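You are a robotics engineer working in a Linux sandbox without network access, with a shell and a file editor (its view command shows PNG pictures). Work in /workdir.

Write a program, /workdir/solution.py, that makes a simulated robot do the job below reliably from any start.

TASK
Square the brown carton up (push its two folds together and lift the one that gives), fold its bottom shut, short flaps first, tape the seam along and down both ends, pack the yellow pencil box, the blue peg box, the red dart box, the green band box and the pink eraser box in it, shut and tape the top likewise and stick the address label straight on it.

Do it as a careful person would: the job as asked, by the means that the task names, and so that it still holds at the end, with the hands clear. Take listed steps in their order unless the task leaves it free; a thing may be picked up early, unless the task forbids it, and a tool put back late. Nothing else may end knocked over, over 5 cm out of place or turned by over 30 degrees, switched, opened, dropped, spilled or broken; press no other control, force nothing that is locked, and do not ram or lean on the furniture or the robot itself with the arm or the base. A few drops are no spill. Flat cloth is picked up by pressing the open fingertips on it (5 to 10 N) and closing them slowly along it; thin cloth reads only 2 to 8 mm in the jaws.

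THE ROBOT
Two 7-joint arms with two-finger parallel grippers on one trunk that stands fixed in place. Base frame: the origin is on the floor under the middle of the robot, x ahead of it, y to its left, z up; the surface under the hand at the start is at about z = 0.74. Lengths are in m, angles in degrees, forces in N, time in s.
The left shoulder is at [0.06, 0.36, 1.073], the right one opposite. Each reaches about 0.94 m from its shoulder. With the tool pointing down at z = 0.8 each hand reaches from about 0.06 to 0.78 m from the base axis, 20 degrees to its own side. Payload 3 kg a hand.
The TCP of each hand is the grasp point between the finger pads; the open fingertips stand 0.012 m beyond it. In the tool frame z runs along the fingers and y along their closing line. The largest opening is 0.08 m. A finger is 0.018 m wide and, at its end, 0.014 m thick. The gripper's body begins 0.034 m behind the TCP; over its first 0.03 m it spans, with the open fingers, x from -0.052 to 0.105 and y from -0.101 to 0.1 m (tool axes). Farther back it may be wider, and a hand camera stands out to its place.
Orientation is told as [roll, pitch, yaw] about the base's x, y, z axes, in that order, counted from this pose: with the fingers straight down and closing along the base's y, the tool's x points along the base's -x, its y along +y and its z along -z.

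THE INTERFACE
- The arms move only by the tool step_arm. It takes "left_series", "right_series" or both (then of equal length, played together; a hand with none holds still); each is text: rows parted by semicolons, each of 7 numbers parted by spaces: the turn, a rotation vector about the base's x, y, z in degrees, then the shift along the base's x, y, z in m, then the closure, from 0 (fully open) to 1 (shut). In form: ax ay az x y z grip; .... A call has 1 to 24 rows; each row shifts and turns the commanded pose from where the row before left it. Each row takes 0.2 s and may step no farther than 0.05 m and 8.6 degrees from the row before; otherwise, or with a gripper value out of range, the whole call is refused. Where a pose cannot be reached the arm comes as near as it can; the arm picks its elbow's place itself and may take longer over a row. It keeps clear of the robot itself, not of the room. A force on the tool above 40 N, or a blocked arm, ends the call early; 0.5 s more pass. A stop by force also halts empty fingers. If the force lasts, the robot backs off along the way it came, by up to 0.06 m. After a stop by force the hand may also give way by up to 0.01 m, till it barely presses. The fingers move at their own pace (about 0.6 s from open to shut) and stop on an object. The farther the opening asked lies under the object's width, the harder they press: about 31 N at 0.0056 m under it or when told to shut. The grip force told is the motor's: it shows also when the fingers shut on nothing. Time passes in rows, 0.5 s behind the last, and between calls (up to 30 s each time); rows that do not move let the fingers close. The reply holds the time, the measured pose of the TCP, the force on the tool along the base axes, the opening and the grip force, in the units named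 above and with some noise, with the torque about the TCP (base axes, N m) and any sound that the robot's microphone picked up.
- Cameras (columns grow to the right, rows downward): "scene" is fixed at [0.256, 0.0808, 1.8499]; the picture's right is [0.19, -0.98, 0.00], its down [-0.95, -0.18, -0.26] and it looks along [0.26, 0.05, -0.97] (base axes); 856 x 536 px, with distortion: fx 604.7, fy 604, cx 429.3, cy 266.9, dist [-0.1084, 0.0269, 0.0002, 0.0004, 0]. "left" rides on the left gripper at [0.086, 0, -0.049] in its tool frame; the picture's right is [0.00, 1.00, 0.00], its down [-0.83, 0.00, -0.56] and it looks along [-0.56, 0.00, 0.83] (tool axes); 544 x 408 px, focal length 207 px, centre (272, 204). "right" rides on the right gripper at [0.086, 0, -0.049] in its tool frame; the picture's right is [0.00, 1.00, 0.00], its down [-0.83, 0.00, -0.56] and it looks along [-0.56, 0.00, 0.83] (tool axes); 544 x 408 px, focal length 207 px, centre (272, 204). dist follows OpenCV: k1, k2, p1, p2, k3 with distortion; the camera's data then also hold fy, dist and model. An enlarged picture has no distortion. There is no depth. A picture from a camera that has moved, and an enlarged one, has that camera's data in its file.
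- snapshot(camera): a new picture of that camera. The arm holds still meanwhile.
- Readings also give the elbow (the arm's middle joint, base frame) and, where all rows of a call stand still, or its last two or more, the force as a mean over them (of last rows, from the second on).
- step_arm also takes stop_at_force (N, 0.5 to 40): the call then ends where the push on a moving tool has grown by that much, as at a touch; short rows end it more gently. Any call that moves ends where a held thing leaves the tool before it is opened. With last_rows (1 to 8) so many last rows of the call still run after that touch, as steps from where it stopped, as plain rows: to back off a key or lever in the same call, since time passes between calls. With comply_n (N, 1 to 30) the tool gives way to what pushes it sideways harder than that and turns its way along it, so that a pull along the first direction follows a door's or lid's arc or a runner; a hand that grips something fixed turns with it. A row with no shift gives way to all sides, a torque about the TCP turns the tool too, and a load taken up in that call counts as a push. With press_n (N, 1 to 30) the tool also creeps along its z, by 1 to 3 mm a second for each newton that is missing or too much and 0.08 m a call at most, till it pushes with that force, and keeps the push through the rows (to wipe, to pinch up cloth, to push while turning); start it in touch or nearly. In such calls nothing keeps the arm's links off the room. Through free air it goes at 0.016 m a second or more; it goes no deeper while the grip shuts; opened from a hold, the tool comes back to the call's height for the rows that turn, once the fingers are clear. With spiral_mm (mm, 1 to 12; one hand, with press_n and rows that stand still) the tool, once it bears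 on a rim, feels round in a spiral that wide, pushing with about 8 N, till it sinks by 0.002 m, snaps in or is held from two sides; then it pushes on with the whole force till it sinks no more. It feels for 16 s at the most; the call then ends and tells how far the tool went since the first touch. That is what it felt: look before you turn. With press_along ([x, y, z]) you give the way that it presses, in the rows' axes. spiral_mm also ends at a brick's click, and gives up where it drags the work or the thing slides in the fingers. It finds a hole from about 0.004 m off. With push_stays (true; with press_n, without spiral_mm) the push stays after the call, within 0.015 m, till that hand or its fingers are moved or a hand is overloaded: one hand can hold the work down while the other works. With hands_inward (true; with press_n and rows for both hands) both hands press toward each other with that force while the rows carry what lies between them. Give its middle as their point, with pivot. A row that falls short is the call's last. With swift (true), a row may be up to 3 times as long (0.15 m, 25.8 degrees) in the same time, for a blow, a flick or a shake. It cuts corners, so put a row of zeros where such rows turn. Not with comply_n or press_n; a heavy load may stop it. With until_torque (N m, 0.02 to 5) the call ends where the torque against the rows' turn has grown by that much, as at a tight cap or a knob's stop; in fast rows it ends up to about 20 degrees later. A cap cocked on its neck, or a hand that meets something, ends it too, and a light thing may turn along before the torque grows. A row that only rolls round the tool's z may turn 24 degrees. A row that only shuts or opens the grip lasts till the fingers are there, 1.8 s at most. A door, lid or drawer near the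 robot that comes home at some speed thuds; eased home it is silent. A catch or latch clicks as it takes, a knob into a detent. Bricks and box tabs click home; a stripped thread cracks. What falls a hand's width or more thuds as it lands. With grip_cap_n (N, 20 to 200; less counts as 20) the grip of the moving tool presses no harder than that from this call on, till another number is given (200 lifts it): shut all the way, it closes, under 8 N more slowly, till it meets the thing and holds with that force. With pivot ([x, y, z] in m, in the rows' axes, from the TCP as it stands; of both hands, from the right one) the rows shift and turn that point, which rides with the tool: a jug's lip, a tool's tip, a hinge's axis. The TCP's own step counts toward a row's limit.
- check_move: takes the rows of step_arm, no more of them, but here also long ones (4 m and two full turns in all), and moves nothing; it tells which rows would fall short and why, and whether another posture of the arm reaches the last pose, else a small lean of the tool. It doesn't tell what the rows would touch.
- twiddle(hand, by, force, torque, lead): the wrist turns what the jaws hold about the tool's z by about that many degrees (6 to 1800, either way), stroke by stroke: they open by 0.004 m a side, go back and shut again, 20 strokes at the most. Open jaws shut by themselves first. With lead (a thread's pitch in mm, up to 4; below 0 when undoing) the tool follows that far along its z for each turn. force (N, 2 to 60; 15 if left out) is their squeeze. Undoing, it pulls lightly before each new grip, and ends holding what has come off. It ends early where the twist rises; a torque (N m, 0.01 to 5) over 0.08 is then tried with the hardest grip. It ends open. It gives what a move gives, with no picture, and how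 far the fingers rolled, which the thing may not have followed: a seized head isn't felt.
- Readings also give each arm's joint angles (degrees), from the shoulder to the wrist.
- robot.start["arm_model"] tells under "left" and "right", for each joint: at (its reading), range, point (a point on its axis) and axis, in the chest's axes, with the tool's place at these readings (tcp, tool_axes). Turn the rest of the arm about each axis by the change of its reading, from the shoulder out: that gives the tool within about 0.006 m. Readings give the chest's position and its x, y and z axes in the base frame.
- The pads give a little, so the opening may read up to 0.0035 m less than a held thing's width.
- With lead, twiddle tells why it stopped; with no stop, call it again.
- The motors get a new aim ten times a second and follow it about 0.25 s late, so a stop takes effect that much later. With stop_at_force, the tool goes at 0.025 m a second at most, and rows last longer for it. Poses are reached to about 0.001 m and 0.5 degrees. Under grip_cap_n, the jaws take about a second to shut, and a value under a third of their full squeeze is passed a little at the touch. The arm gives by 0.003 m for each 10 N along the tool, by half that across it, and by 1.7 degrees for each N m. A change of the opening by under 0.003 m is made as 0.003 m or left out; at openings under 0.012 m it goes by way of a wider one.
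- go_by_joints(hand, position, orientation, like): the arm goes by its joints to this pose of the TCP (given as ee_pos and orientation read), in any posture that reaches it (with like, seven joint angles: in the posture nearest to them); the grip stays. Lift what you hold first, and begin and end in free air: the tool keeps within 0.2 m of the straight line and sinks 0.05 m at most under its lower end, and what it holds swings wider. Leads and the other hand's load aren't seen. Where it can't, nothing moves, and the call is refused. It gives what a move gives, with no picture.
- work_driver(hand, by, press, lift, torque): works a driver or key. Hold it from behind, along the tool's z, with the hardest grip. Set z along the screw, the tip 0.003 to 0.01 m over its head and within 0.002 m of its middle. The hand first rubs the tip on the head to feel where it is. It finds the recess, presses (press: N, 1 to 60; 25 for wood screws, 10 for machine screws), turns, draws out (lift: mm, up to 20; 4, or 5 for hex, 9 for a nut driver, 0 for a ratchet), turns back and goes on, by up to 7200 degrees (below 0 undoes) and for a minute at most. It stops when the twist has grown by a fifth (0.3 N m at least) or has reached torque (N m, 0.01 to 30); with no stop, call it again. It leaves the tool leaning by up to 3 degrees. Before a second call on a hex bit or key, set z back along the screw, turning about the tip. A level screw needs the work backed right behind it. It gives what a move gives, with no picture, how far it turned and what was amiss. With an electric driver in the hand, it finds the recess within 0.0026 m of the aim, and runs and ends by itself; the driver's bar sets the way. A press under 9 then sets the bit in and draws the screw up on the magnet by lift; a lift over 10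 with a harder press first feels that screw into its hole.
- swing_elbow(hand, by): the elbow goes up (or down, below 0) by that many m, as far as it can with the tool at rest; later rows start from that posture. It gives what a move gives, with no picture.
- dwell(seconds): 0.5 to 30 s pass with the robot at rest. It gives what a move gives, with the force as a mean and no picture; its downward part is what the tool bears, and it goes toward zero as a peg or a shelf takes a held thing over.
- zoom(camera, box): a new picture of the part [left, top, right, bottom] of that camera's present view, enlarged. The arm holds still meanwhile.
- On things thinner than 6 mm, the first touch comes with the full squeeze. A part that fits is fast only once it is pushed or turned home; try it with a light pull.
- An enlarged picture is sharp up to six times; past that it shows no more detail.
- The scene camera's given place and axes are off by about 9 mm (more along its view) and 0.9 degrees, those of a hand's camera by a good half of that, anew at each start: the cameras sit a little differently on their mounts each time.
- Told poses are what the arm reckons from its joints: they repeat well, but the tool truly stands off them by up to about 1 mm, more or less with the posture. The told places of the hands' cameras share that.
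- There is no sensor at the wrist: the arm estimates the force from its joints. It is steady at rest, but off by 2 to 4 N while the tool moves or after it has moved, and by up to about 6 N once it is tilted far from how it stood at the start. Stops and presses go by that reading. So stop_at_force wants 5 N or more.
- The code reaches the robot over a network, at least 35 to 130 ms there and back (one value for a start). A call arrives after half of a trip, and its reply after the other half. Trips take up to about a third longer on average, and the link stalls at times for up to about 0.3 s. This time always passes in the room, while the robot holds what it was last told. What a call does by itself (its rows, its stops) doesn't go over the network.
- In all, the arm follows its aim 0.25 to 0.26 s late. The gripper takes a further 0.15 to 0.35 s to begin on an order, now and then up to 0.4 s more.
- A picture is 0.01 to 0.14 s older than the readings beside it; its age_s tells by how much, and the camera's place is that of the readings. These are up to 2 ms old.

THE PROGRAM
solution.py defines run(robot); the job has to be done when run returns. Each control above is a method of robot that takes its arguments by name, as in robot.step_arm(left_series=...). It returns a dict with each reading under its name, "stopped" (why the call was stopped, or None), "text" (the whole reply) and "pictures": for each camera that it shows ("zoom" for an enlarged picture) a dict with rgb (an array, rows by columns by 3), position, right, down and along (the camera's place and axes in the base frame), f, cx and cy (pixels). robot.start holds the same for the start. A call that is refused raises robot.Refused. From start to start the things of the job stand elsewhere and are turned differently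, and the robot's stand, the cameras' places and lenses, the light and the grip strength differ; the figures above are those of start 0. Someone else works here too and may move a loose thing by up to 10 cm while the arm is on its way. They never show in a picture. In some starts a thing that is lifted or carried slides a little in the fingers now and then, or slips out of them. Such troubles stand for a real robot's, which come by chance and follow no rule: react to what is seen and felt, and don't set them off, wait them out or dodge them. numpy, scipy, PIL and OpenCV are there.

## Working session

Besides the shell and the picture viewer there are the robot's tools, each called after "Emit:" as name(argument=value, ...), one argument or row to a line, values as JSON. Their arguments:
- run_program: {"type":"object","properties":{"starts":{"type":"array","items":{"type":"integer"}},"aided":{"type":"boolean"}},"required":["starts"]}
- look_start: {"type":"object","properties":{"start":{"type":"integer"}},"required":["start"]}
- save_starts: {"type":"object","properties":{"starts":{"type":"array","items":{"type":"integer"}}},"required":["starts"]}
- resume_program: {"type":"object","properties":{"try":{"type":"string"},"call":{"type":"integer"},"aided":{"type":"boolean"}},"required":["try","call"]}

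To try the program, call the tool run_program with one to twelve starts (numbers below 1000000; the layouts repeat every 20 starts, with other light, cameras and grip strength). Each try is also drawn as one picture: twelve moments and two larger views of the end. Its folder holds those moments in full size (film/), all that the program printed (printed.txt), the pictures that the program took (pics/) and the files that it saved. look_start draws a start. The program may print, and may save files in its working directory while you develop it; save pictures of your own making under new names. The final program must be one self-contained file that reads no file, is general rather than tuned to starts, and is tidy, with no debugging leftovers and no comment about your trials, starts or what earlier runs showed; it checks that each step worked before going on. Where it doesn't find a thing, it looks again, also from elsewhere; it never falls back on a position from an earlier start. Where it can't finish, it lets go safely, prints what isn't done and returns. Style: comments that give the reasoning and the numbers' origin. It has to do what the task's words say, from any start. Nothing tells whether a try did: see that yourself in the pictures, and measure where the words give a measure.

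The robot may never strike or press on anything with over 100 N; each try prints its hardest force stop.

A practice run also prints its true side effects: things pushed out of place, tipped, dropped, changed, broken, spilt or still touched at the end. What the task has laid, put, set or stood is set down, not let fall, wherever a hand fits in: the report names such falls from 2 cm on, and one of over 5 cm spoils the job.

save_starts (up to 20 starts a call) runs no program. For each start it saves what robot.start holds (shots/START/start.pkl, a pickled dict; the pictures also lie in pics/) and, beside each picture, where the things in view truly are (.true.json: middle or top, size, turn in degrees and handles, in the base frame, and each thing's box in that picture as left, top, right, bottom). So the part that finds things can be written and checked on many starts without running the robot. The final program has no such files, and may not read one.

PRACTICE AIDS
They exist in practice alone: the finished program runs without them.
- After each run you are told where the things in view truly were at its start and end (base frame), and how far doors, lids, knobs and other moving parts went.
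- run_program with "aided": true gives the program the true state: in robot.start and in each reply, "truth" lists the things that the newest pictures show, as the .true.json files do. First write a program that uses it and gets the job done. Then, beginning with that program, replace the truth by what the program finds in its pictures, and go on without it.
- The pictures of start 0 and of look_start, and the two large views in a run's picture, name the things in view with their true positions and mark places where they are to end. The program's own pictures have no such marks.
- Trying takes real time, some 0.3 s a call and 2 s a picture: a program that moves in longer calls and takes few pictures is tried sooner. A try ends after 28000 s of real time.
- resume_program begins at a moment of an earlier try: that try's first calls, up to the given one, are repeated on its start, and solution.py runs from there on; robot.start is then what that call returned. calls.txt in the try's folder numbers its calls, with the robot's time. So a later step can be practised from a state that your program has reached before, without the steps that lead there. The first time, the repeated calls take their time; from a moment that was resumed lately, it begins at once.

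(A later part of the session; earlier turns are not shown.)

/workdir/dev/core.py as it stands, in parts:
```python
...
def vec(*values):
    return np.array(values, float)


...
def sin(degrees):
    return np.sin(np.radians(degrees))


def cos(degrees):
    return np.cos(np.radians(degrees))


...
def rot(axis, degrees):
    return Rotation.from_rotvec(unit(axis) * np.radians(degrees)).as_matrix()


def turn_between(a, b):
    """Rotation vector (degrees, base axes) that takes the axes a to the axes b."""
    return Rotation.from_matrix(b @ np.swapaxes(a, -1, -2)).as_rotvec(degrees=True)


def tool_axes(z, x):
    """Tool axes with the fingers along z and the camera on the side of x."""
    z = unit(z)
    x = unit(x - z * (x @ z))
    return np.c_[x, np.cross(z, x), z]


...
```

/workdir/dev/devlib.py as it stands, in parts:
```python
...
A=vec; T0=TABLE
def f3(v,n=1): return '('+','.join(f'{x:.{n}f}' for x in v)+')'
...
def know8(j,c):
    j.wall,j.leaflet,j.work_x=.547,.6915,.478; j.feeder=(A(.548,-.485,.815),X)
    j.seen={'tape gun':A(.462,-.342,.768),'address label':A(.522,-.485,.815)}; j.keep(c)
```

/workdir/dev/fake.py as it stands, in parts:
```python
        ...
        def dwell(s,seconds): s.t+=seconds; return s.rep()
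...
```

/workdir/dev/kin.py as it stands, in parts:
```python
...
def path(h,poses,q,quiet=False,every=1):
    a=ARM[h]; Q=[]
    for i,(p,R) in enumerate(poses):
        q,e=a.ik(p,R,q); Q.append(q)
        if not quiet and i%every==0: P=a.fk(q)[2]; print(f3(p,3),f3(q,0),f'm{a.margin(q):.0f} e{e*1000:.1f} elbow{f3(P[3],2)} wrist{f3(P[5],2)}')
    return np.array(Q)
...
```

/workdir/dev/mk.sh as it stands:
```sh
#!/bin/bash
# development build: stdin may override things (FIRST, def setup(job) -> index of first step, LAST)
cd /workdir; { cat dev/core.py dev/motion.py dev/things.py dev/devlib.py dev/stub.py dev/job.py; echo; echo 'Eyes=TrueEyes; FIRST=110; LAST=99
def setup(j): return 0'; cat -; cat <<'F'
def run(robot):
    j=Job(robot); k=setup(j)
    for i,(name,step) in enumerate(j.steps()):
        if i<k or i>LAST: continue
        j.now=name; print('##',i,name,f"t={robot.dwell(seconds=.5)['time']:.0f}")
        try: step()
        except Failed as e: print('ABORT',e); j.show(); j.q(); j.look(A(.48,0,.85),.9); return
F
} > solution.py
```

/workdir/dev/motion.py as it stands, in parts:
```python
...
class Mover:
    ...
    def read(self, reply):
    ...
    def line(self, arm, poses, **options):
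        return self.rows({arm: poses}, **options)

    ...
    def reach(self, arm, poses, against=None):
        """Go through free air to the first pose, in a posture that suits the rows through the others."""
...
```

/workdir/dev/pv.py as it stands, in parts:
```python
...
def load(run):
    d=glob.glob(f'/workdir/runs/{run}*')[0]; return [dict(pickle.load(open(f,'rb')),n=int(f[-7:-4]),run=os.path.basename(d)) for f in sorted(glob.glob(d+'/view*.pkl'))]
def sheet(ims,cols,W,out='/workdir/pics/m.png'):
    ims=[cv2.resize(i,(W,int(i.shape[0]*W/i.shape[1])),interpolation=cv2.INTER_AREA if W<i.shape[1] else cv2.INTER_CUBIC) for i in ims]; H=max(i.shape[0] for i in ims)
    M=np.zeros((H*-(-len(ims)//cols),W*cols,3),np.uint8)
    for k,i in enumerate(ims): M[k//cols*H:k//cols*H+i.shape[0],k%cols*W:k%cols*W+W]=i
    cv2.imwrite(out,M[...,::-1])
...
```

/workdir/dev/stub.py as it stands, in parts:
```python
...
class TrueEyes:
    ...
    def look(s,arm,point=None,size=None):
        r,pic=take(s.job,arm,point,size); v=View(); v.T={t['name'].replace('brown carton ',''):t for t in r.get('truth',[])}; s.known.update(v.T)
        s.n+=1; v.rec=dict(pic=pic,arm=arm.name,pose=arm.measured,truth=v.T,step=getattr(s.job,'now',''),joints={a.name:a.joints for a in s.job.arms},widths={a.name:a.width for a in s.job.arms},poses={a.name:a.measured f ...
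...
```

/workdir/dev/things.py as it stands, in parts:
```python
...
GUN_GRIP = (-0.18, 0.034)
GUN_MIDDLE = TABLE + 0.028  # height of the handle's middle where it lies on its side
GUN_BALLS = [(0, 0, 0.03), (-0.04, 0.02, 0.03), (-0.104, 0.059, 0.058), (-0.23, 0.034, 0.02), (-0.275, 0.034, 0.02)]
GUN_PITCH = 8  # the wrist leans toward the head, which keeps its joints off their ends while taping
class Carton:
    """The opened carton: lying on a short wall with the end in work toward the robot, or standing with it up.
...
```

View /workdir/runs/064_start8/film.png

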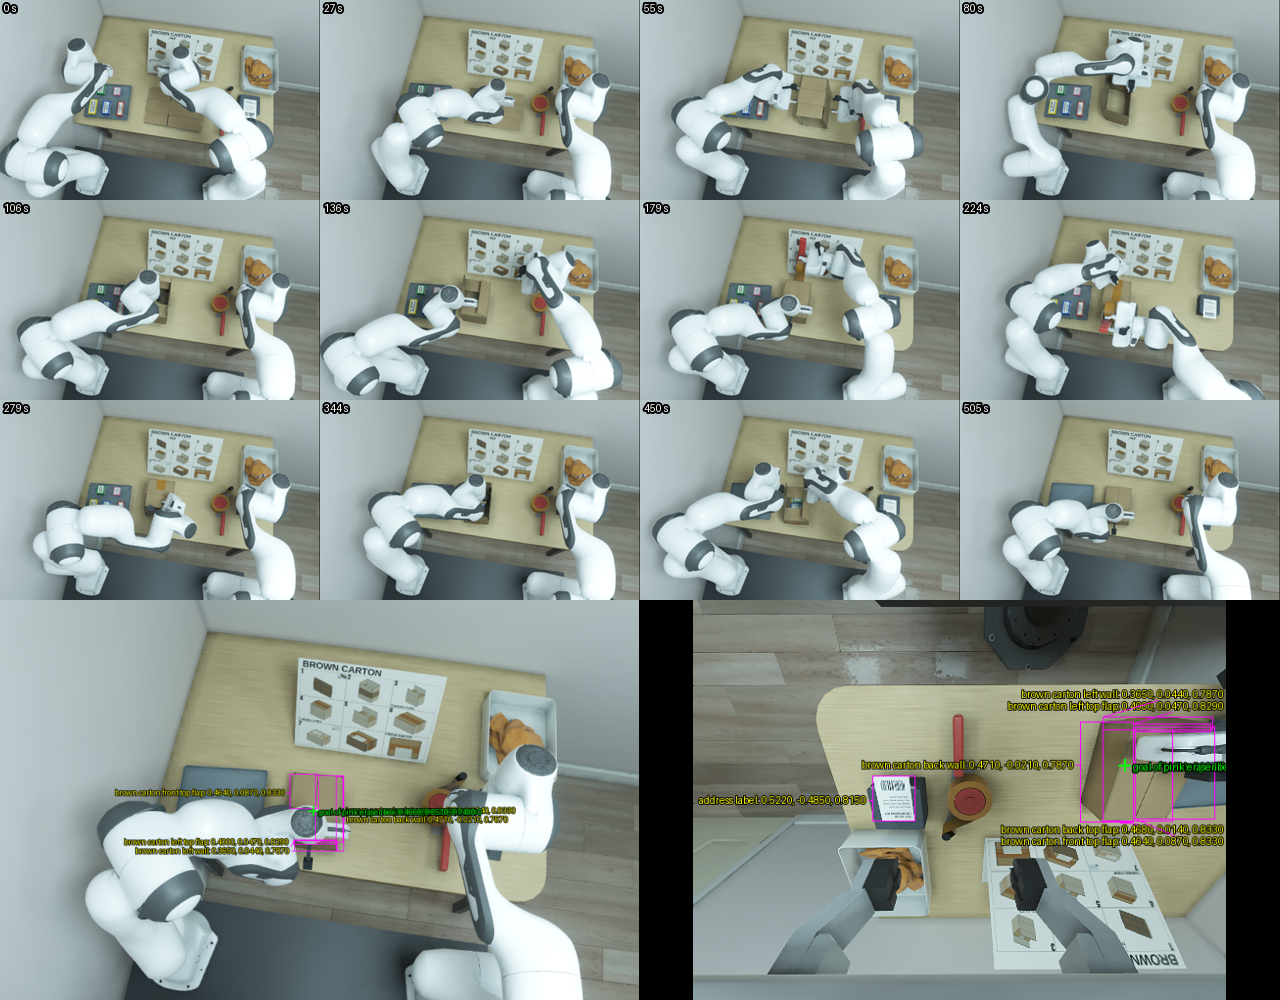

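```bash
cd /workdir; python3 - <<'E'
import sys; sys.path.insert(0,'dev')
from pv import *
for v in load('064'): print(v['n'],v.get('kind'),[k for k in v['truth'] if 'flap' not in k and 'wall' not in k])
for v in load('063_start8'):
    if v.get('kind')=='gun': print(v['n'],v.get('kind'),{k:t for k,t in v['truth'].items() if 'gun' in k})
E
grep -l "gun" shots/*/pics/*.true.json | wc -l
```

```text
1 carton ['brown carton', 'yellow pencil box', 'inside', 'blue peg box', 'red dart box', 'green band box', 'pink eraser box', 'address label']
2 gun ['brown carton', 'yellow pencil box', 'inside', 'blue peg box', 'red dart box', 'green band box', 'pink eraser box', 'address label']
3 gun ['brown carton', 'yellow pencil box', 'inside', 'blue peg box', 'red dart box', 'green band box', 'pink eraser box', 'address label']
4 gun ['brown carton', 'yellow pencil box', 'inside', 'blue peg box', 'red dart box', 'green band box', 'pink eraser box', 'address label']
5 gun ['brown carton', 'yellow pencil box', 'inside', 'blue peg box', 'red dart box', 'green band box', 'pink eraser box', 'address label']
6 gun ['brown carton', 'yellow pencil box', 'inside', 'blue peg box', 'red dart box', 'green band box', 'pink eraser box', 'address label']
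16 gun {'red tape gun': {'name': 'red tape gun', 'centre': [0.504, -0.324, 0.769], 'size': [0.307, 0.125, 0.058], 'yaw': 0.0, 'tilt': 0, 'foot_top_z': [0.74, 0.798], 'handles': [[0.41, -0.342, 0.769]]}}
37 gun {'red tape gun': {'name': 'red tape gun', 'centre': [0.504, -0.325, 0.769], 'size': [0.307, 0.125, 0.058], 'yaw': 0.0, 'tilt': 0, 'foot_top_z': [0.74, 0.798], 'handles': [[0.411, -0.342, 0.769]]}}
21
```

```bash
cd /workdir; dev/mk.sh <<'E'
FIRST=95
def setup(j):
    know8(j,Carton(.466,.05,3.5,0,False,np.full((2,4),90))); j.left.pose=(j.left.pose[0]-Z*.0037,j.left.pose[1])
    j.eyes.gun=lambda v:(A(.462,-.343,GUN_MIDDLE),X); return 12
E
for i in $(seq 0 19); do echo -n "$i:$(cat shots/$i/pics/*.true.json | grep -c 'tape gun') "; done
```

```text
0:0 1:0 2:1 3:0 4:0 5:0 6:1 7:0 8:0 9:0 10:0 11:1 12:0 13:1 14:0 15:1 16:0 17:1 18:1 19:0 
```

Emit:
resume_program(
  try="063_start8",
  call=306,
  aided=true,
)

```text
start 8: the program ran to its end; ended at 510 s after 22 calls; force stops 1, the hardest at 40 N; side effects: kit carton back top is still touched; kit carton front top is still touched; kit gun is still touched; picture: runs/065_start8/film.png
truly, at the start (base frame, m): brown carton middle [0.478, 0.02, 0.742], turned -90.0 degrees; yellow pencil box middle [0.41, 0.441, 0.754], turned 4.0 degrees; brown carton inside top [0.438, 0.02, 0.813], turned -90.0 degrees; blue peg box middle [0.413, 0.356, 0.76], turned 4.0 degrees; red dart box middle [0.422, 0.272, 0.755], turned 4.0 degrees; green band box middle [0.521, 0.415, 0.761], turned 4.0 degrees; pink eraser box middle [0.528, 0.315, 0.757], turned 4.0 degrees; address label middle [0.522, -0.485, 0.815], turned -90.0 degrees; brown carton back top flap middle [0.559, -0.12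, 0.751], turned to 0.0 degrees (shut 90.0, open 0.0); brown carton front top flap middle [0.559, 0.02, 0.742], turned to 0.0 degrees (shut 90.0, open 0.0); brown carton left top flap middle [0.555, 0.05, 0.748], turned to 0.0 degrees (shut 90.0, open 0.0); brown carton back wall middle [0.478, -0.12, 0.751], turned to 178.0 degrees (shut 90.0, open 0.0); brown carton left wall middle [0.478, 0.05, 0.748], turned to 2.0 degrees (shut 90.0, open 0.0); carton leaflet middle [0.788, -0.055, 0.873], turned -90.0 degrees; brown carton back bottom flap middle [0.397, -0.12, 0.751], turned to 0.0 degrees (shut 90.0, open 0.0); brown carton front bottom flap middle [0.397, 0.02, 0.742], turned to 0.0 degrees (shut 90.0, open 0.0)
truly, at the end (base frame, m): brown carton middle [0.462, 0.122, 0.787], turned 3.0 degrees; green band box middle [0.509, 0.052, 0.784], turned -87.0 degrees; address label middle [0.522, -0.485, 0.815], turned -90.0 degrees; brown carton left top flap middle [0.4, 0.047, 0.829], turned to 89.6 degrees (shut 90.0, open 0.0); brown carton left wall middle [0.365, 0.044, 0.787], turned to 89.8 degrees (shut 90.0, open 0.0); brown carton back top flap middle [0.468, 0.014, 0.834], turned to 89.2 degrees (shut 90.0, open 0.0); brown carton front top flap middle [0.464, 0.087, 0.834], turned to 89.1 degrees (shut 90.0, open 0.0); red tape gun middle [0.505, -0.295, 0.769], turned 0.0 degrees; brown carton back wall middle [0.471, -0.021, 0.787], turned to 90.2 degrees (shut 90.0, open 0.0); brown carton right top flap middle [0.532, 0.054, 0.829], turned to 89.6 degrees (shut 90.0, open 0.0); label feeder middle [0.548, -0.485, 0.777], turned -90.0 degrees; brown carton right wall middle [0.568, 0.056, 0.787], turned to 89.8 degrees (shut 90.0, open 0.0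); grey stock tray middle [0.467, 0.346, 0.746], turned 5.0 degrees; orange t-shirt middle [0.794, -0.544, 0.776], its own corners (two of the hem, then the upper outer ends) [[0.799, -0.623, 0.745], [0.79, -0.551, 0.745], [0.892, -0.494, 0.745], [0.717, -0.598, 0.745]], the middle of its top edge [0.817, -0.46, 0.749], 20% lying open; white washing tub middle [0.803, -0.547, 0.78], turned 0.0 degrees; carton leaflet middle [0.788, -0.055, 0.873], turned -90.0 degrees
truly, parts that move: brown carton back top flap turns from 90 (shut) to 0 (open) degrees: 0 at the start, 0 to 90.3 on the way, 89.2 at the end; brown carton front top flap turns from 90 (shut) to 0 (open) degrees: 0 at the start, 0 to 90.3 on the way, 89.1 at the end; brown carton left top flap turns from 90 (shut) to 0 (open) degrees: 0 at the start, 0 to 90 on the way, 89.6 at the end; brown carton back wall turns from 90 (shut) to 0 (open) degrees: 178 at the start, 90.1 to 178 on the way, 90.2 at the end; brown carton left wall turns from 90 (shut) to 0 (open) degrees: 2 at the start, 2 to 89.9 on the way, 89.8 at the end; brown carton back bottom flap turns from 90 (shut) to 0 (open) degrees: 0 at the start, 0 to 90 on the way, 90 at the end; brown carton front bottom flap turns from 90 (shut) to 0 (open) degrees: 0 at the start, 0 to 0 on the way, 0 at the end; brown carton right top flap turns from 90 (shut) to 0 (open) degrees: 89.8 at the start, 89.6 to 90 on the way, 89.6 at the end
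## 12 tape the top t=489
  !way right (31,12,2,121,26,50,-109) (26,12,7,121,24,50,-108)
   carton (0.466,0.050) d(0,0) yaw 3.4 skew 0.2 (90,90,90,90)  
  !way right (9,5,-7,151,2,32,1) (4,5,-1,151,1,32,2)
   gun shift 0.03
   gun shift 0.03
ABORT the arm was stopped: stopped in row 3 (right hand): the force on the tool passed its limit at 40 N (the readings are from after the stop); the commanded pose is now the measured one
[] |L (393,45,850) e(0.0,-0.2,5.0) F(2.6,-0.1,5.0) w0.0 |R (463,-343,799) e(0.0,0.0,0.0) F(-2.2,3.0,1.6) w55.9
   q (48,9,-6,149,-30,15,74) (8,14,-5,149,5,25,-1)
    {} [[0.462, 0.122, 0.787], 3.0, 90]
```

```bash
cd /workdir; dev/mk.sh <<'E'
FIRST=95
def setup(j):
    know8(j,Carton(.466,.05,3.5,0,False,np.full((2,4),90))); j.left.pose=(j.left.pose[0]-Z*.0037,j.left.pose[1])
    j.eyes.gun=lambda v:(j.seen['tape gun'],X); return 12
E
```

```text
(no output)
```

Emit:
resume_program(
  try="063_start8",
  call=306,
  aided=true,
)

```text
start 8: the program ran to its end; ended at 659 s after 106 calls; force stops 0; side effects: none; picture: runs/066_start8/film.png
truly, at the start (base frame, m): brown carton middle [0.478, 0.02, 0.742], turned -90.0 degrees; yellow pencil box middle [0.41, 0.441, 0.754], turned 4.0 degrees; brown carton inside top [0.438, 0.02, 0.813], turned -90.0 degrees; blue peg box middle [0.413, 0.356, 0.76], turned 4.0 degrees; red dart box middle [0.422, 0.272, 0.755], turned 4.0 degrees; green band box middle [0.521, 0.415, 0.761], turned 4.0 degrees; pink eraser box middle [0.528, 0.315, 0.757], turned 4.0 degrees; address label middle [0.522, -0.485, 0.815], turned -90.0 degrees; brown carton back top flap middle [0.559, -0.12, 0.751], turned to 0.0 degrees (shut 90.0, open 0.0); brown carton front top flap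 middle [0.559, 0.02, 0.742], turned to 0.0 degrees (shut 90.0, open 0.0); brown carton left top flap middle [0.555, 0.05, 0.748], turned to 0.0 degrees (shut 90.0, open 0.0); brown carton back wall middle [0.478, -0.12, 0.751], turned to 178.0 degrees (shut 90.0, open 0.0); brown carton left wall middle [0.478, 0.05, 0.748], turned to 2.0 degrees (shut 90.0, open 0.0); carton leaflet middle [0.788, -0.055, 0.873], turned -90.0 degrees; brown carton back bottom flap middle [0.397, -0.12, 0.751], turned to 0.0 degrees (shut 90.0, open 0.0); brown carton front bottom flap middle [0.397, 0.02, 0.742], turned to 0.0 degrees (shut 90.0, open 0.0)
truly, at the end (base frame, m): brown carton middle [0.463, 0.122, 0.787], turned 4.0 degrees; address label middle [0.472, 0.025, 0.836], turned -86.0 degrees; label feeder middle [0.548, -0.485, 0.777], turned -90.0 degrees; grey stock tray middle [0.467, 0.346, 0.746], turned 5.0 degrees; brown carton front top flap middle [0.466, 0.086, 0.833], turned to 90.2 degrees (shut 90.0, open 0.0); red tape gun middle [0.505, -0.3, 0.769], turned 0.0 degrees; brown carton left top flap middle [0.402, 0.045, 0.829], turned to 89.8 degrees (shut 90.0, open 0.0); brown carton right top flap middle [0.534, 0.054, 0.829], turned to 89.8 degrees (shut 90.0, open 0.0); brown carton back top flap middle [0.471, 0.014, 0.833], turned to 90.1 degrees (shut 90.0, open 0.0); brown carton left wall middle [0.367, 0.043, 0.787], turned to 89.8 degrees (shut 90.0, open 0.0); brown carton right wall middle [0.57, 0.057, 0.787], turned to 89.8 degrees (shut 90.0, open 0.0)
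truly, parts that move: brown carton back top flap turns from 90 (shut) to 0 (open) degrees: 0 at the start, 0 to 90.3 on the way, 90.1 at the end; brown carton front top flap turns from 90 (shut) to 0 (open) degrees: 0 at the start, 0 to 90.3 on the way, 90.2 at the end; brown carton left top flap turns from 90 (shut) to 0 (open) degrees: 0 at the start, 0 to 90 on the way, 89.8 at the end; brown carton back wall turns from 90 (shut) to 0 (open) degrees: 178 at the start, 90.1 to 178 on the way, 90.2 at the end; brown carton left wall turns from 90 (shut) to 0 (open) degrees: 2 at the start, 2 to 89.9 on the way, 89.8 at the end; brown carton back bottom flap turns from 90 (shut) to 0 (open) degrees: 0 at the start, 0 to 90 on the way, 90 at the end; brown carton front bottom flap turns from 90 (shut) to 0 (open) degrees: 0 at the start, 0 to 90 on the way, 90 at the end; brown carton right top flap turns from 90 (shut) to 0 (open) degrees: 89.8 at the start, 89.8 to 90 on the way, 89.8 at the end
(198,36,921) e(-2.9,-0.1,0.6) F(-1.1,1.9,-3.9) w21.9
[(22, 0.112, -0.045)] |L (545,70,850) e(1.9,-0.1,2.6) F(2.2,-0.5,6.7) w0.0 |R (198,35,890) e(-2.9,-1.0,0.3) F(-0.9,2.6,-2.9) w21.9 rip snap rip
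[(22, 0.121, -0.047)] |L (545,70,850) e(1.9,-0.1,2.5) F(1.9,-0.7,7.3) w0.0 |R (191,35,889) e(-0.8,-0.2,0.9) F(3.2,3.9,-6.0) w21.9
  !audit right lim/wall/free/own/other (0.58,17.97,-0.61,3.20,3.44) (0.192,0.035,0.862) (28,25,16,159,122,89,-75)
[(22, 0.121, -0.073)] |L (545,70,850) e(1.9,-0.1,2.6) F(2.1,-0.6,7.0) w0.0 |R (191,35,863) e(-0.9,-0.4,0.5) F(3.2,3.7,-5.9) w21.9
  !audit right lim/wall/free/own/other (0.72,17.89,-0.60,3.37,2.97) (0.233,0.037,0.905) (24,18,17,159,121,89,-50)
[(40, 0.118, -0.073)] |L (545,70,850) e(1.9,-0.1,2.5) F(2.5,-0.8,6.3) w0.0 |R (232,37,906) e(-1.1,-0.9,0.8) F(1.9,2.8,-5.5) w21.9
[(46, 0.115, -0.073)] |L (545,70,850) e(1.9,-0.1,2.5) F(2.2,-0.8,6.7) w0.0 |R (250,38,917) e(-1.4,-0.1,0.8) F(0.9,3.8,-5.6) w21.9
[(49, 0.114, -0.073)] |L (545,70,850) e(2.1,-0.1,2.6) F(2.8,-0.4,6.6) w0.0 |R (256,39,923) e(-4.2,-0.1,1.3) F(-4.3,3.8,-3.0) w21.9
[(51, 0.113, -0.072)] |L (546,70,850) e(2.9,0.3,2.5) F(4.8,0.1,5.1) w0.0 |R (262,40,926) e(-5.3,0.1,0.6) F(-7.4,2.9,-1.6) w21.9
[(50, 0.14, -0.07)] |L (545,70,850) e(2.0,0.3,2.5) F(3.3,0.1,5.4) w0.0 |R (236,38,926) e(-1.0,-0.0,0.1) F(0.1,5.3,-5.0) w21.9
[up] |L (545,70,850) e(1.8,0.2,2.4) F(2.4,0.5,6.2) w0.0 |R (265,39,1059) e(-1.0,-0.4,0.3) F(1.5,3.6,-4.9) w21.9 snap
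  !way left (37,-1,-2,135,-0,46,-51) (30,-1,6,135,-0,46,-51)
   carton (0.469,0.051) d(3,1) yaw 3.8 skew 0.2 (90,90,90,90)  
    {} [[0.465, 0.123, 0.787], 4.0, 90]
## 13 stick the label on t=591
  !way left (15,-1,20,135,0,46,-51) (20,-1,15,135,0,46,-51)
   carton (0.469,0.051) d(0,0) yaw 3.8 skew 0.2 (90,90,90,90)  
  !way right (74,-1,-89,134,-2,50,-13) (64,-0,-79,134,-2,50,-13)
   label [[0.522, -0.485, 0.815], -90.0, 0, [0.814, 0.816]]
   40 15
  !way right (-17,5,-12,158,118,42,-57) (-13,4,-16,158,118,42,-57)
[label] |R (468,-488,829) e(-2.3,-0.4,5.1) F(-11.4,1.4,13.6) w5.3
  !way right (37,-3,-26,145,-10,22,-75) (32,-3,-21,145,-9,22,-75)
  !way right (86,5,-45,135,-123,15,-119) (81,4,-39,136,-123,15,-120)
[pinned] |L (509,50,853) e(0.3,0.1,1.3) F(-0.7,0.4,3.7) w0.0 |R (423,19,860) e(0.5,0.6,2.2) F(-0.4,1.4,6.4) w0.3
  !way left (15,-1,20,135,0,46,-51) (30,-1,6,135,-0,46,-51)
   carton (0.468,0.050) d(-1,-1) yaw 4.0 skew 0.0 (90,90,90,90)  
   label [[0.472, 0.025, 0.836], -86.0, 0, [0.835, 0.836]]
## 14 take the hands clear t=652
```

```bash
cd /workdir; head -32 runs/066_start8/printed.txt | cut -c1-170; python3 dev/pv.py 066 3 520 4:
```

```text
## 12 tape the top t=489
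  !way right (31,12,2,121,26,50,-109) (26,12,7,121,25,50,-108)
   carton (0.466,0.050) d(0,0) yaw 3.4 skew -0.1 (90,90,90,90)  
  !way right (10,5,-8,150,2,32,1) (4,5,-2,151,1,32,2)
   gun shift 0.025
[gun] |R (462,-317,768) e(-0.3,0.2,0.1) F(-1.7,3.6,2.4) w21.9
   first 95 0.035898262950620895
  !plan right tape (1.65,17.05,2.04,7.52,0.20) (0.4,0.0,0.4,1.0,1.0) (-31,53,71,102,73,46,53) -> (-39,56,74,123,84,42,36)
   q (48,9,-6,149,-31,15,74) (16,26,6,103,106,79,53)
[(95, -0.109, -0.05)] |L (392,45,848) e(-0.1,0.1,3.4) F(1.2,-0.3,11.9) w0.0 |R (626,61,964) e(1.8,-0.1,1.0) F(6.5,3.0,-4.2) w21.9 rip
[(95, -0.109, -0.01)] |L (392,45,848) e(-0.1,0.1,3.4) F(1.7,-0.3,11.5) w0.0 |R (626,60,1003) e(1.7,-0.8,0.6) F(4.7,1.9,-6.5) w21.9 snap rip
[(95, -0.109, 0.007)] |L (392,45,848) e(-0.1,0.1,3.4) F(1.9,-0.4,11.2) w0.0 |R (624,61,1020) e(-0.1,0.6,0.4) F(3.9,2.0,-2.0) w21.9
[(100, -0.1035, 0.013)] |L (392,45,848) e(-0.1,0.1,3.4) F(1.3,-0.4,11.8) w0.0 |R (634,62,1020) e(-0.7,0.3,-0.4) F(0.2,3.6,-2.7) w21.9
[(100, 0, 0.013)] |L (392,45,848) e(-0.1,0.1,3.4) F(1.7,-0.4,11.2) w0.0 |R (531,55,1022) e(0.2,-0.3,1.1) F(3.1,2.9,-1.7) w21.9 rip rip rip
  !way left (29,1,-6,145,5,39,-42) (36,1,-13,145,5,39,-42)
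[(72, 0.03, 0.013)] |L (536,199,908) e(0.2,-0.4,0.4) F(1.9,0.3,-0.9) w0.0 |R (413,47,1032) e(-0.2,-1.1,0.8) F(2.9,2.4,-0.7) w21.9 rip
[(55, 0.06, 0.012)] |L (536,199,908) e(0.1,-0.4,0.4) F(0.9,0.5,-0.3) w0.0 |R (330,43,1016) e(-0.7,-0.2,0.9) F(2.6,1.3,0.3) w21.9 rip rip
[(40, 0.08, 0.012)] |L (543,69,850) e(-0.2,-0.6,2.6) F(-0.6,-2.4,6.7) w0.0 |R (270,39,990) e(-0.2,-1.0,0.4) F(1.4,2.4,-2.3) w21.9 rip
[(25, 0.1, 0.013)] |L (543,69,850) e(-0.1,-0.6,2.6) F(-0.3,-2.4,6.6) w0.0 |R (218,36,957) e(-0.5,-1.0,0.6) F(3.7,1.7,-3.3) w21.9
[(22, 0.111, 0.01)] |L (543,69,850) e(-0.1,-0.6,2.6) F(0.0,-2.4,6.4) w0.0 |R (200,35,946) e(-1.3,-1.0,1.1) F(3.0,1.8,-4.2) w21.9
[(22, 0.115, 0.003)] |L (543,69,850) e(-0.1,-0.6,2.6) F(-0.5,-2.3,6.8) w0.0 |R (197,35,940) e(-0.8,-0.1,1.5) F(3.2,1.8,-4.9) w21.9
[(22, 0.115, -0.006)] |L (544,70,850) e(0.4,-0.2,2.6) F(1.3,-2.0,5.7) w0.0 |R (196,35,930) e(-2.1,-0.7,0.6) F(-1.2,2.7,-4.7) w21.9 rip
[(22, 0.112, -0.015)] |L (545,70,850) e(1.9,-0.1,2.6) F(2.8,-0.8,6.3) w0.0 |R (198,36,921) e(-2.9,-0.1,0.6) F(-1.1,1.9,-3.9) w21.9
[(22, 0.112, -0.045)] |L (545,70,850) e(1.9,-0.1,2.6) F(2.2,-0.5,6.7) w0.0 |R (198,35,890) e(-2.9,-1.0,0.3) F(-0.9,2.6,-2.9) w21.9 rip snap rip
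[(22, 0.121, -0.047)] |L (545,70,850) e(1.9,-0.1,2.5) F(1.9,-0.7,7.3) w0.0 |R (191,35,889) e(-0.8,-0.2,0.9) F(3.2,3.9,-6.0) w21.9
  !audit right lim/wall/free/own/other (0.58,17.97,-0.61,3.20,3.44) (0.192,0.035,0.862) (28,25,16,159,122,89,-75)
[(22, 0.121, -0.073)] |L (545,70,850) e(1.9,-0.1,2.6) F(2.1,-0.6,7.0) w0.0 |R (191,35,863) e(-0.9,-0.4,0.5) F(3.2,3.7,-5.9) w21.9
  !audit right lim/wall/free/own/other (0.72,17.89,-0.60,3.37,2.97) (0.233,0.037,0.905) (24,18,17,159,121,89,-50)
[(40, 0.118, -0.073)] |L (545,70,850) e(1.9,-0.1,2.5) F(2.5,-0.8,6.3) w0.0 |R (232,37,906) e(-1.1,-0.9,0.8) F(1.9,2.8,-5.5) w21.9
[(46, 0.115, -0.073)] |L (545,70,850) e(1.9,-0.1,2.5) F(2.2,-0.8,6.7) w0.0 |R (250,38,917) e(-1.4,-0.1,0.8) F(0.9,3.8,-5.6) w21.9
[(49, 0.114, -0.073)] |L (545,70,850) e(2.1,-0.1,2.6) F(2.8,-0.4,6.6) w0.0 |R (256,39,923) e(-4.2,-0.1,1.3) F(-4.3,3.8,-3.0) w21.9
[(51, 0.113, -0.072)] |L (546,70,850) e(2.9,0.3,2.5) F(4.8,0.1,5.1) w0.0 |R (262,40,926) e(-5.3,0.1,0.6) F(-7.4,2.9,-1.6) w21.9
```

View /workdir/pics/m.png

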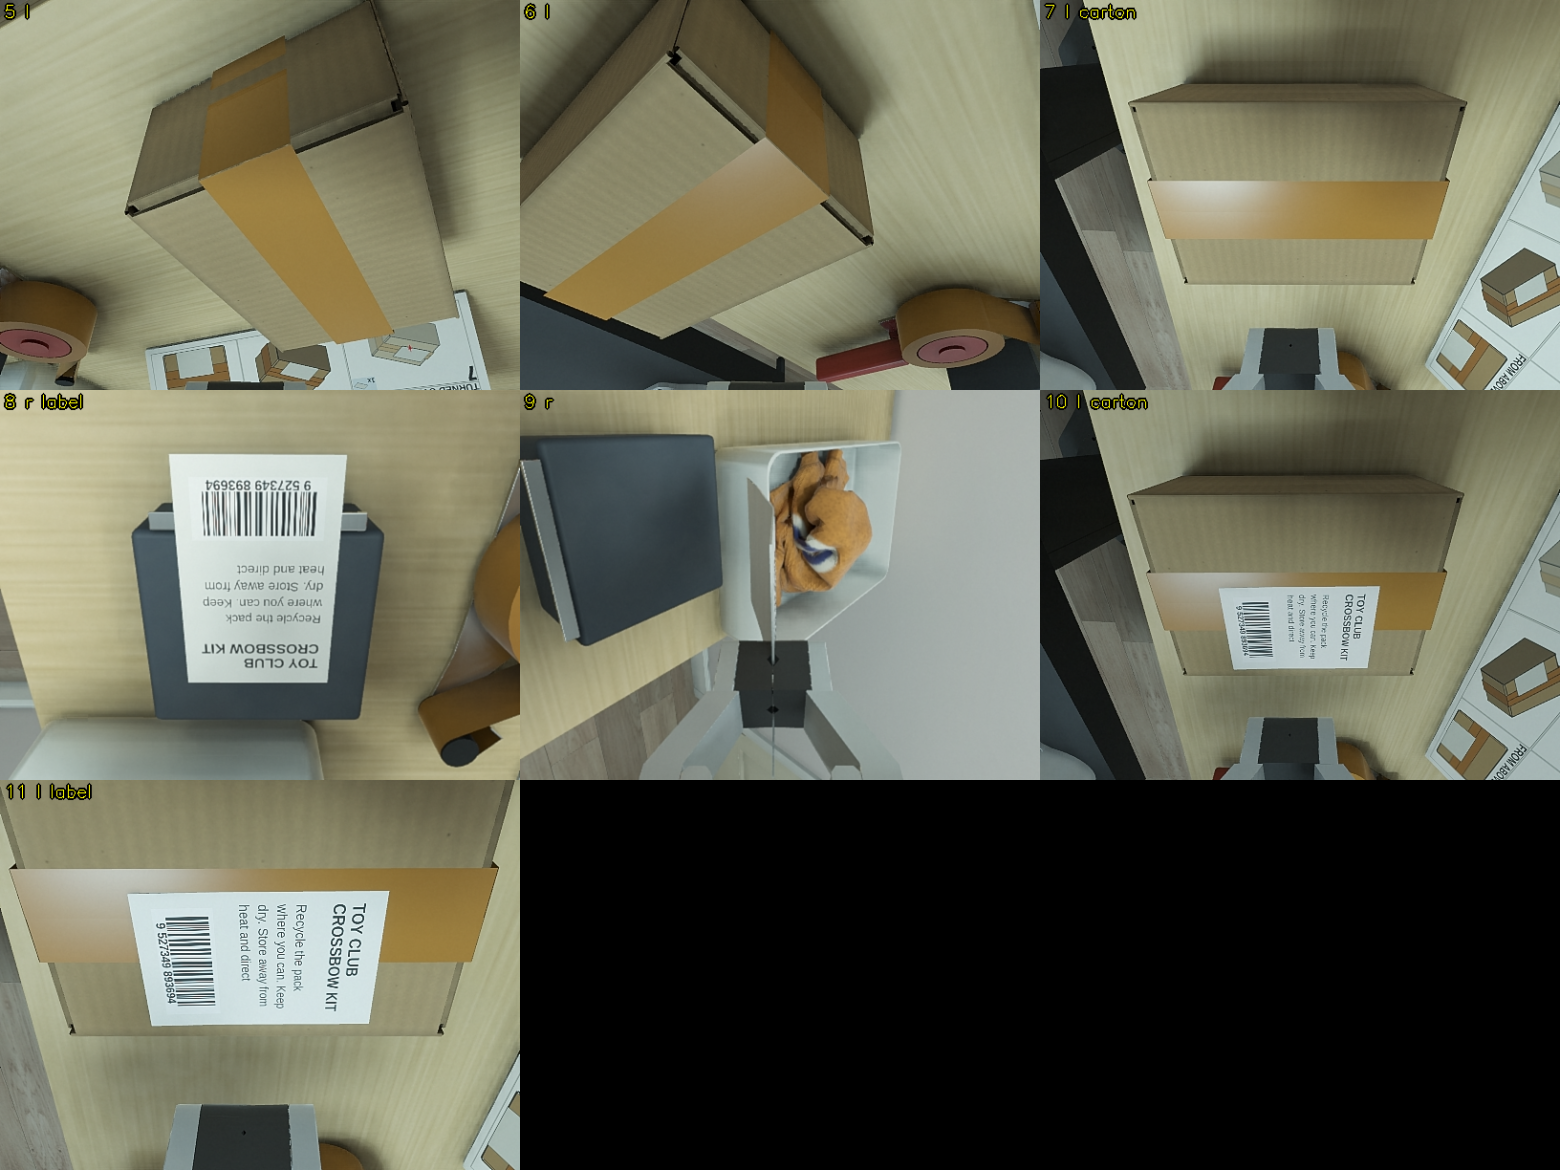

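```bash
cd /workdir; python3 - <<'E'
import sys; sys.path.insert(0,'dev')
from pv import *
V=load('066'); a=V[4]['pic']['rgb'][20:230,130:410]; b=V[5]['pic']['rgb'][10:220,150:430]
V2=[v for v in load('063_start8') if v['step']=='tape the bottom']; print([(v['n'],v.get('kind')) for v in V2])
sheet([a,b,V2[-2]['pic']['rgb'],V2[-1]['pic']['rgb']],2,760)
E
grep -n "snap" runs/063_start8/printed.txt | cut -c1-150
```

```text
[(15, 'carton'), (16, 'gun'), (17, 'carton'), (18, None), (19, None)]
56:[up] |L (555,74,919) e(1.0,-0.1,3.3) F(2.6,0.4,6.5) w0.0 |R (276,60,1129) e(-0.4,-1.7,1.4) F(1.5,4.0,-5.1) w21.9 snap
```

View /workdir/pics/m.png

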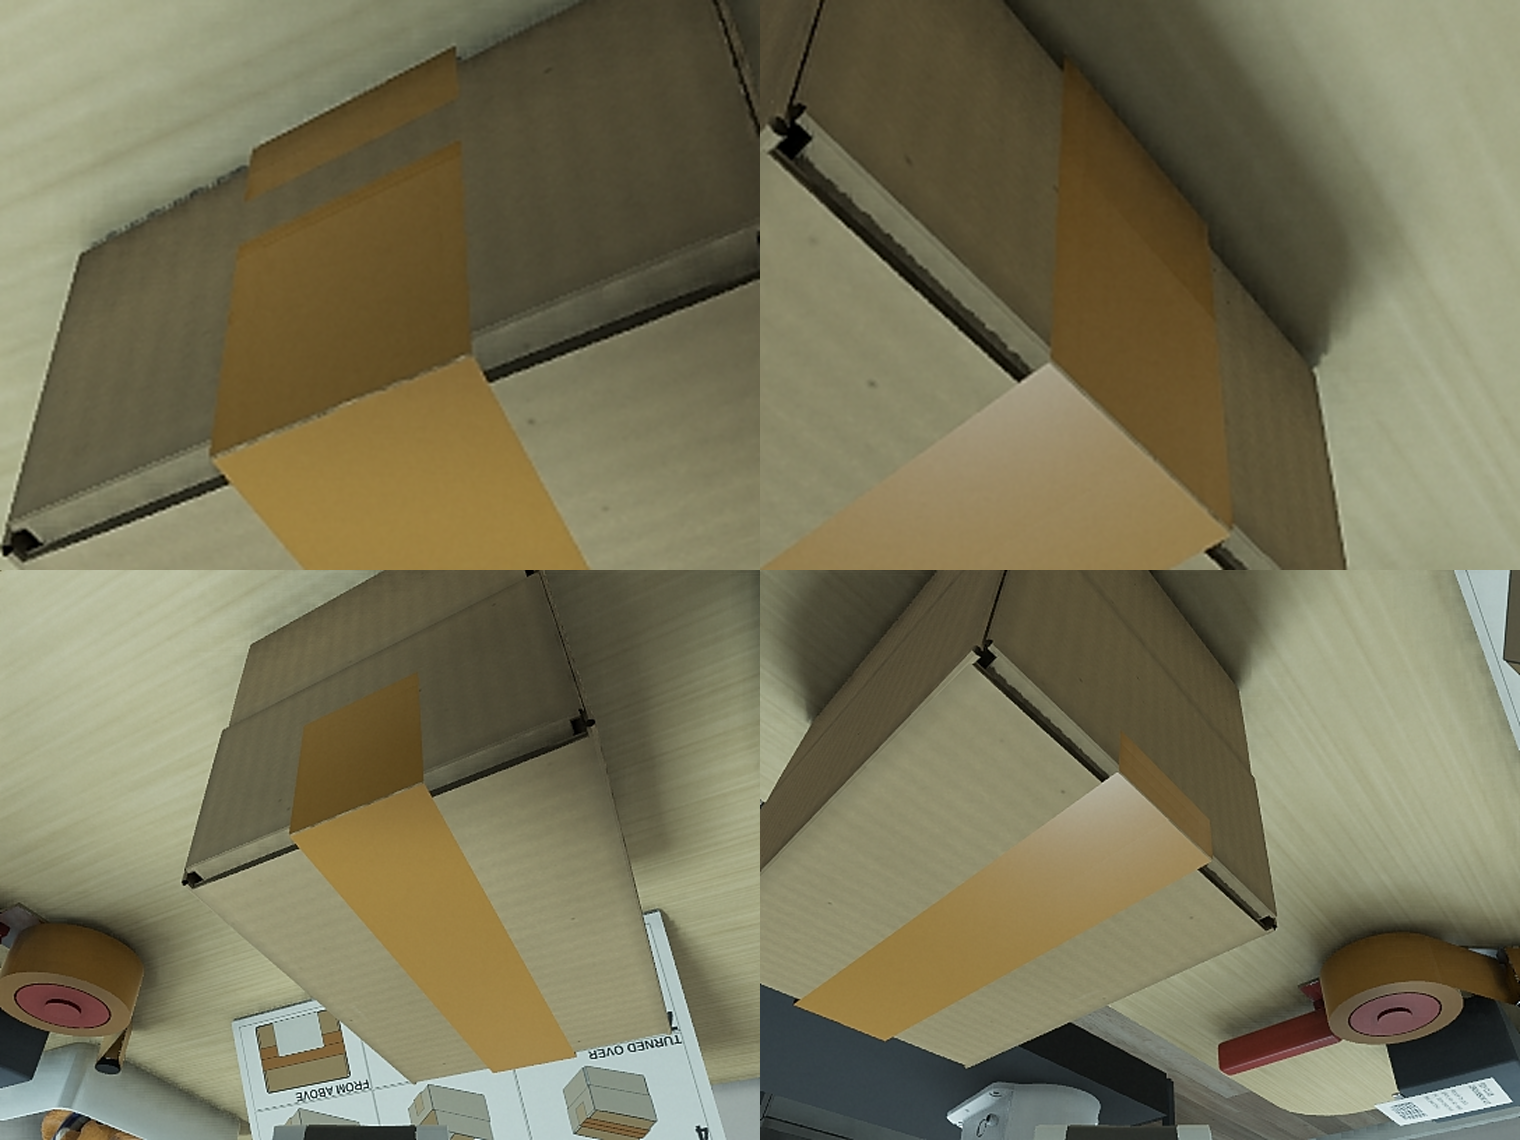

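```bash
cd /workdir; sed -n 30,60p runs/063_start8/printed.txt | cut -c1-170 | sed 's/|L.*|R/|R/'; grep -n "def roll" -A32 runs/063_start8/solution.py | grep -n "roll(\|gun(first" 
```

```text
   carton (0.476,0.060) d(-0,-1) yaw -0.2 skew 0.2 (90,90,90,90)  
  !way right (10,5,-8,151,2,32,1) (3,5,-1,151,1,32,2)
[gun] |R (462,-342,768) e(-0.5,0.0,-0.5) F(-1.2,0.4,3.3) w21.9
  !plan right tape (1.65,17.14,3.04,7.50,0.17) (0.4,1.0,0.0,1.0,1.0) (-28,53,72,93,70,41,75) -> (-44,57,85,123,86,33,38)
   q (36,-3,5,151,-20,24,58) (21,29,0,92,109,74,75)
[(110, -0.109, -0.05)] |R (680,59,1013) e(1.2,-0.8,0.9) F(6.3,2.8,-7.0) w21.9
[(110, -0.109, -0.01)] |R (679,59,1052) e(-0.0,-0.6,0.4) F(5.8,3.7,-5.3) w21.9
[(110, -0.109, 0.007)] |R (679,60,1069) e(0.3,-0.4,0.4) F(4.6,2.2,-6.1) w21.9
[(100, -0.1035, 0.013)] |R (644,60,1089) e(-0.2,-0.1,0.0) F(1.8,2.9,-5.2) w21.9 rip
[(100, 0, 0.013)] |R (540,60,1090) e(-1.1,-0.3,1.4) F(0.5,1.8,-1.6) w21.9 rip rip
[(72, 0.03, 0.013)] |R (422,60,1101) e(-1.2,-0.8,1.5) F(3.8,3.1,-0.2) w21.9 rip
[(55, 0.06, 0.012)] |R (339,60,1085) e(-1.8,-1.1,1.4) F(2.5,3.7,0.0) w21.9 rip rip
[(40, 0.08, 0.012)] |R (279,60,1059) e(-1.5,-1.8,0.6) F(0.2,2.5,-1.5) w21.9 rip
[(25, 0.1, 0.013)] |R (226,60,1025) e(-1.6,-1.5,0.7) F(0.9,5.2,-5.9) w21.9
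[(22, 0.111, 0.01)] |R (210,60,1015) e(-1.2,-2.1,1.3) F(1.2,3.0,-5.1) w21.9
[(22, 0.115, 0.003)] |R (206,60,1008) e(-1.4,-2.2,1.8) F(1.8,2.7,-4.9) w21.9
[(22, 0.115, -0.006)] |R (204,60,999) e(-2.8,-1.9,1.1) F(-2.7,3.2,-5.2) w21.9 rip
[(22, 0.112, -0.015)] |R (207,60,990) e(-3.3,-2.4,1.0) F(-5.2,3.4,-5.2) w21.9
[(22, 0.112, -0.052)] |R (207,60,952) e(-3.0,-2.0,0.7) F(-3.7,3.2,-4.2) w21.9 rip
[(22, 0.12, -0.055)] |R (201,60,950) e(-1.2,-2.4,1.0) F(-0.5,4.0,-6.1) w21.9
[(22, 0.12, -0.078)] |R (201,60,927) e(-1.1,-1.9,1.2) F(1.4,4.5,-5.9) w21.9
[(35, 0.117, -0.078)] |R (231,60,959) e(-0.9,-2.1,1.6) F(3.0,2.1,-4.7) w21.9
[(42, 0.116, -0.078)] |R (248,59,973) e(-1.6,-2.5,1.1) F(1.7,2.3,-4.9) w21.9
[(46, 0.116, -0.078)] |R (258,60,981) e(-2.0,-1.9,1.5) F(-1.8,2.9,-5.0) w21.9
[(50, 0.116, -0.078)] |R (267,60,989) e(-3.7,-1.3,2.9) F(-5.2,5.0,-1.2) w21.9
[(50, 0.14, -0.07)] |R (246,60,995) e(-1.0,-2.3,1.2) F(2.0,2.1,-4.8) w21.9
[up] |R (276,60,1129) e(-0.4,-1.7,1.4) F(1.5,4.0,-5.1) w21.9 snap
   carton (0.479,0.059) d(3,-1) yaw 0.9 skew 0.1 (90,90,90,90)  
    {} [[0.478, 0.13, 0.856], -179.0, 90]
## 5 turn the carton over t=247
  !plan left turn_over (1.09,3.00,0.36,3.70,7.57) (0.0,0.0,0.2,0.0,0.2) (74,22,-77,152,98,102,-1) -> (60,40,-53,147,112,109,-9)
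1:921:        def roll(*states, step=0.008):
9:929-        self.reach(right, [gun(first, -0.128, 0.1), gun(first, -0.128, -0.05), gun(100, -0.1035, 0.013), gun(100, 0, 0.013)])
11:931-        self.line(right, gun(first, -0.128, -0.05), step=0.03)
12:932-        roll((first, -0.109, -0.05), step=0.004)
13:933-        roll((first, -0.109, -0.01), (min(first, 112), -0.109, 0.007), (100, -0.1035, 0.013), (100, 0, 0.013))
20:940-        roll((72, 0.03, 0.013), (55, 0.06, 0.012))
23:943-        roll((40, 0.08, 0.012), (25, 0.1, 0.013), (22, 0.111, 0.01), (22, 0.115, 0.003), (22, 0.115, -0.006),
26:946-        roll((22, 0.12, -0.055), (22, 0.12, -0.078), (35, 0.117, -0.078), (42, 0.116, -0.078), (46, 0.116, -0.078), (50, 0.116, -0.078))
27:947-        roll((50, 0.14, -0.07))
```

```bash
cd /workdir; for r in 033 034 038 039 040 041 042 043 044 045 046 047 048; do f=$(ls -d runs/${r}*|head -1); echo "== $r"; grep -n "rip\|snap" $f/printed.txt | sed 's/|L.*|R/|R/' | cut -c1-150 | head -14; done
```

```text
== 033
14:[(120, -0.108, -0.025)] |R (697,-153,1023) e(1.7,-1.4,-0.0) F(4.3,-0.2,-3.8) w22  heard: rip
16:[(120, -0.108, 0)] |R (695,-153,1048) e(0.4,-1.1,0.5) F(4.8,-1.8,-5.7) w22  heard: rip
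19:[(110, -0.108, 0.007)] |R (673,-139,1074) e(0.4,-0.9,0.6) F(3.0,0.5,-2.7) w22  heard: rip
23:[(90, -0.08, 0.012)] |R (597,-91,1104) e(0.3,-0.2,2.1) F(2.7,3.1,0.7) w22  heard: rip
26:[(85, -0.03, 0.012)] |R (541,-56,1106) e(0.5,-0.7,2.2) F(1.9,1.1,4.4) w22  heard: rip
== 034
1:[(95, 0.0, 0.012)] |R (542,-57,1100) e(-0.3,-0.5,1.8) F(1.7,2.9,1.9) w22  heard: rip
6:[(80, 0.05, 0.012)] |R (459,-5,1107) e(0.3,-0.8,2.3) F(3.2,1.7,2.1) w22  heard: rip, rip
== 038
14:[grip] |R (461,-342,767) e(-0.8,-0.3,-0.7) F(0.0,3.3,1.6) w22 
== 039
== 040
== 041
18:   ~ heard: rip
21:   ~ heard: rip
25:   ~ heard: rip
30:   ~ heard: rip
33:   ~ heard: rip, rip
36:   ~ heard: rip
== 042
4:   ~ heard: rip
7:   ~ heard: rip, rip
== 043
5:   ~ heard: rip
8:   ~ heard: rip
14:   ~ heard: rip
25:   ~ heard: snap
== 044
== 045
22:   ~ heard: snap
== 046
1:   ~ heard: rip
19:   ~ heard: snap
== 047
1:   ~ heard: rip
11:   ~ heard: rip
16:   ~ heard: rip
19:   ~ heard: rip
39:   ~ heard: snap
== 048
```

```bash
cd /workdir; sed -n 305,335p runs/066_start8/calls.txt | tr '\n' ';'
dev/mk.sh <<'E'
def setup(j):
    know8(j,Carton(.466,.05,3.4,0,False,np.full((2,4),90))); j.left.pose=(j.left.pose[0]-Z*.0037,j.left.pose[1])
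    j.right.load=np.array([(*rot(Y, -GUN_PITCH) @ vec(GUN_GRIP[0] - a, b - GUN_GRIP[1], 0), r) for a, b, r in GUN_BALLS])
    c=j.carton; top,s,n=c.top,c.s,c.n; right=j.right
    def gun(slope, along, up):
        ahead = -s * cos(slope) - Z * sin(slope)
        grip = top + s * along + Z * up + ahead * GUN_GRIP[0] + np.cross(n, ahead) * GUN_GRIP[1] - n * 0.001
        return grip, tool_axes(-n, -ahead) @ rot(Y, GUN_PITCH)
    def go(*st,step=.008):
        j.line(right,gun(*st),step=step,turn=5); r=j.read(j.robot.dwell(seconds=.5))
        print(st,'e',f3(c.axes.T@(right.measured[0]-right.pose[0])*1e3),'rot',f3(c.axes.T@turn_between(right.pose[1],right.measured[1]),2),'F',f3(c.axes.T@right.force),'M',f3(c.axes.T@A(*r['right_moment']),2),*j.sounds); j.sounds.clear()
    j.reach(right,[gun(95,-.126,.1),gun(95,-.126,-.05),gun(100,-.1035,.013),gun(100,0,.013)])
    go(95,-.126,.1); j.robot.snapshot(camera='left'); j.look(top-s*.126+Z*.1,.25,'left')
    go(95,-.126,.03,step=.03); j.look(top-s*.126+Z*.03,.25,'left')
    go(95,-.126,-.01,step=.03); go(95,-.126,-.05,step=.03)
    for a in (-.121,-.117,-.113,-.109,-.106): go(95,a,-.05,step=.004)
    for z in (-.04,-.03,-.02,-.01,-.002): go(95,-.106,z)
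    go(95,-.107,.007); go(100,-.1035,.013); go(100,-.08,.013)
    return 99
E
```

```text
305 485.7 s step_arm;306 486.8 s dwell;307 487.8 s dwell;308 488.9 s dwell;309 490.2 s go_by_joints;310 490.2 s zoom;311 491.6 s step_arm;312 495.0 s go_by_joints;313 495.0 s zoom;314 496.5 s go_by_joints;315 497.7 s step_arm;316 499.0 s step_arm;317 500.1 s dwell;318 501.2 s step_arm;319 503.0 s step_arm;320 504.0 s dwell;321 505.0 s step_arm;322 505.7 s step_arm;323 507.0 s go_by_joints;324 507.1 s zoom;325 508.5 s go_by_joints;326 509.9 s step_arm;327 511.2 s step_arm;328 512.3 s dwell;329 514.2 s step_arm;330 517.9 s go_by_joints;331 519.4 s step_arm;332 521.0 s step_arm;333 522.5 s step_arm;334 523.7 s step_arm;335 524.7 s step_arm;
```

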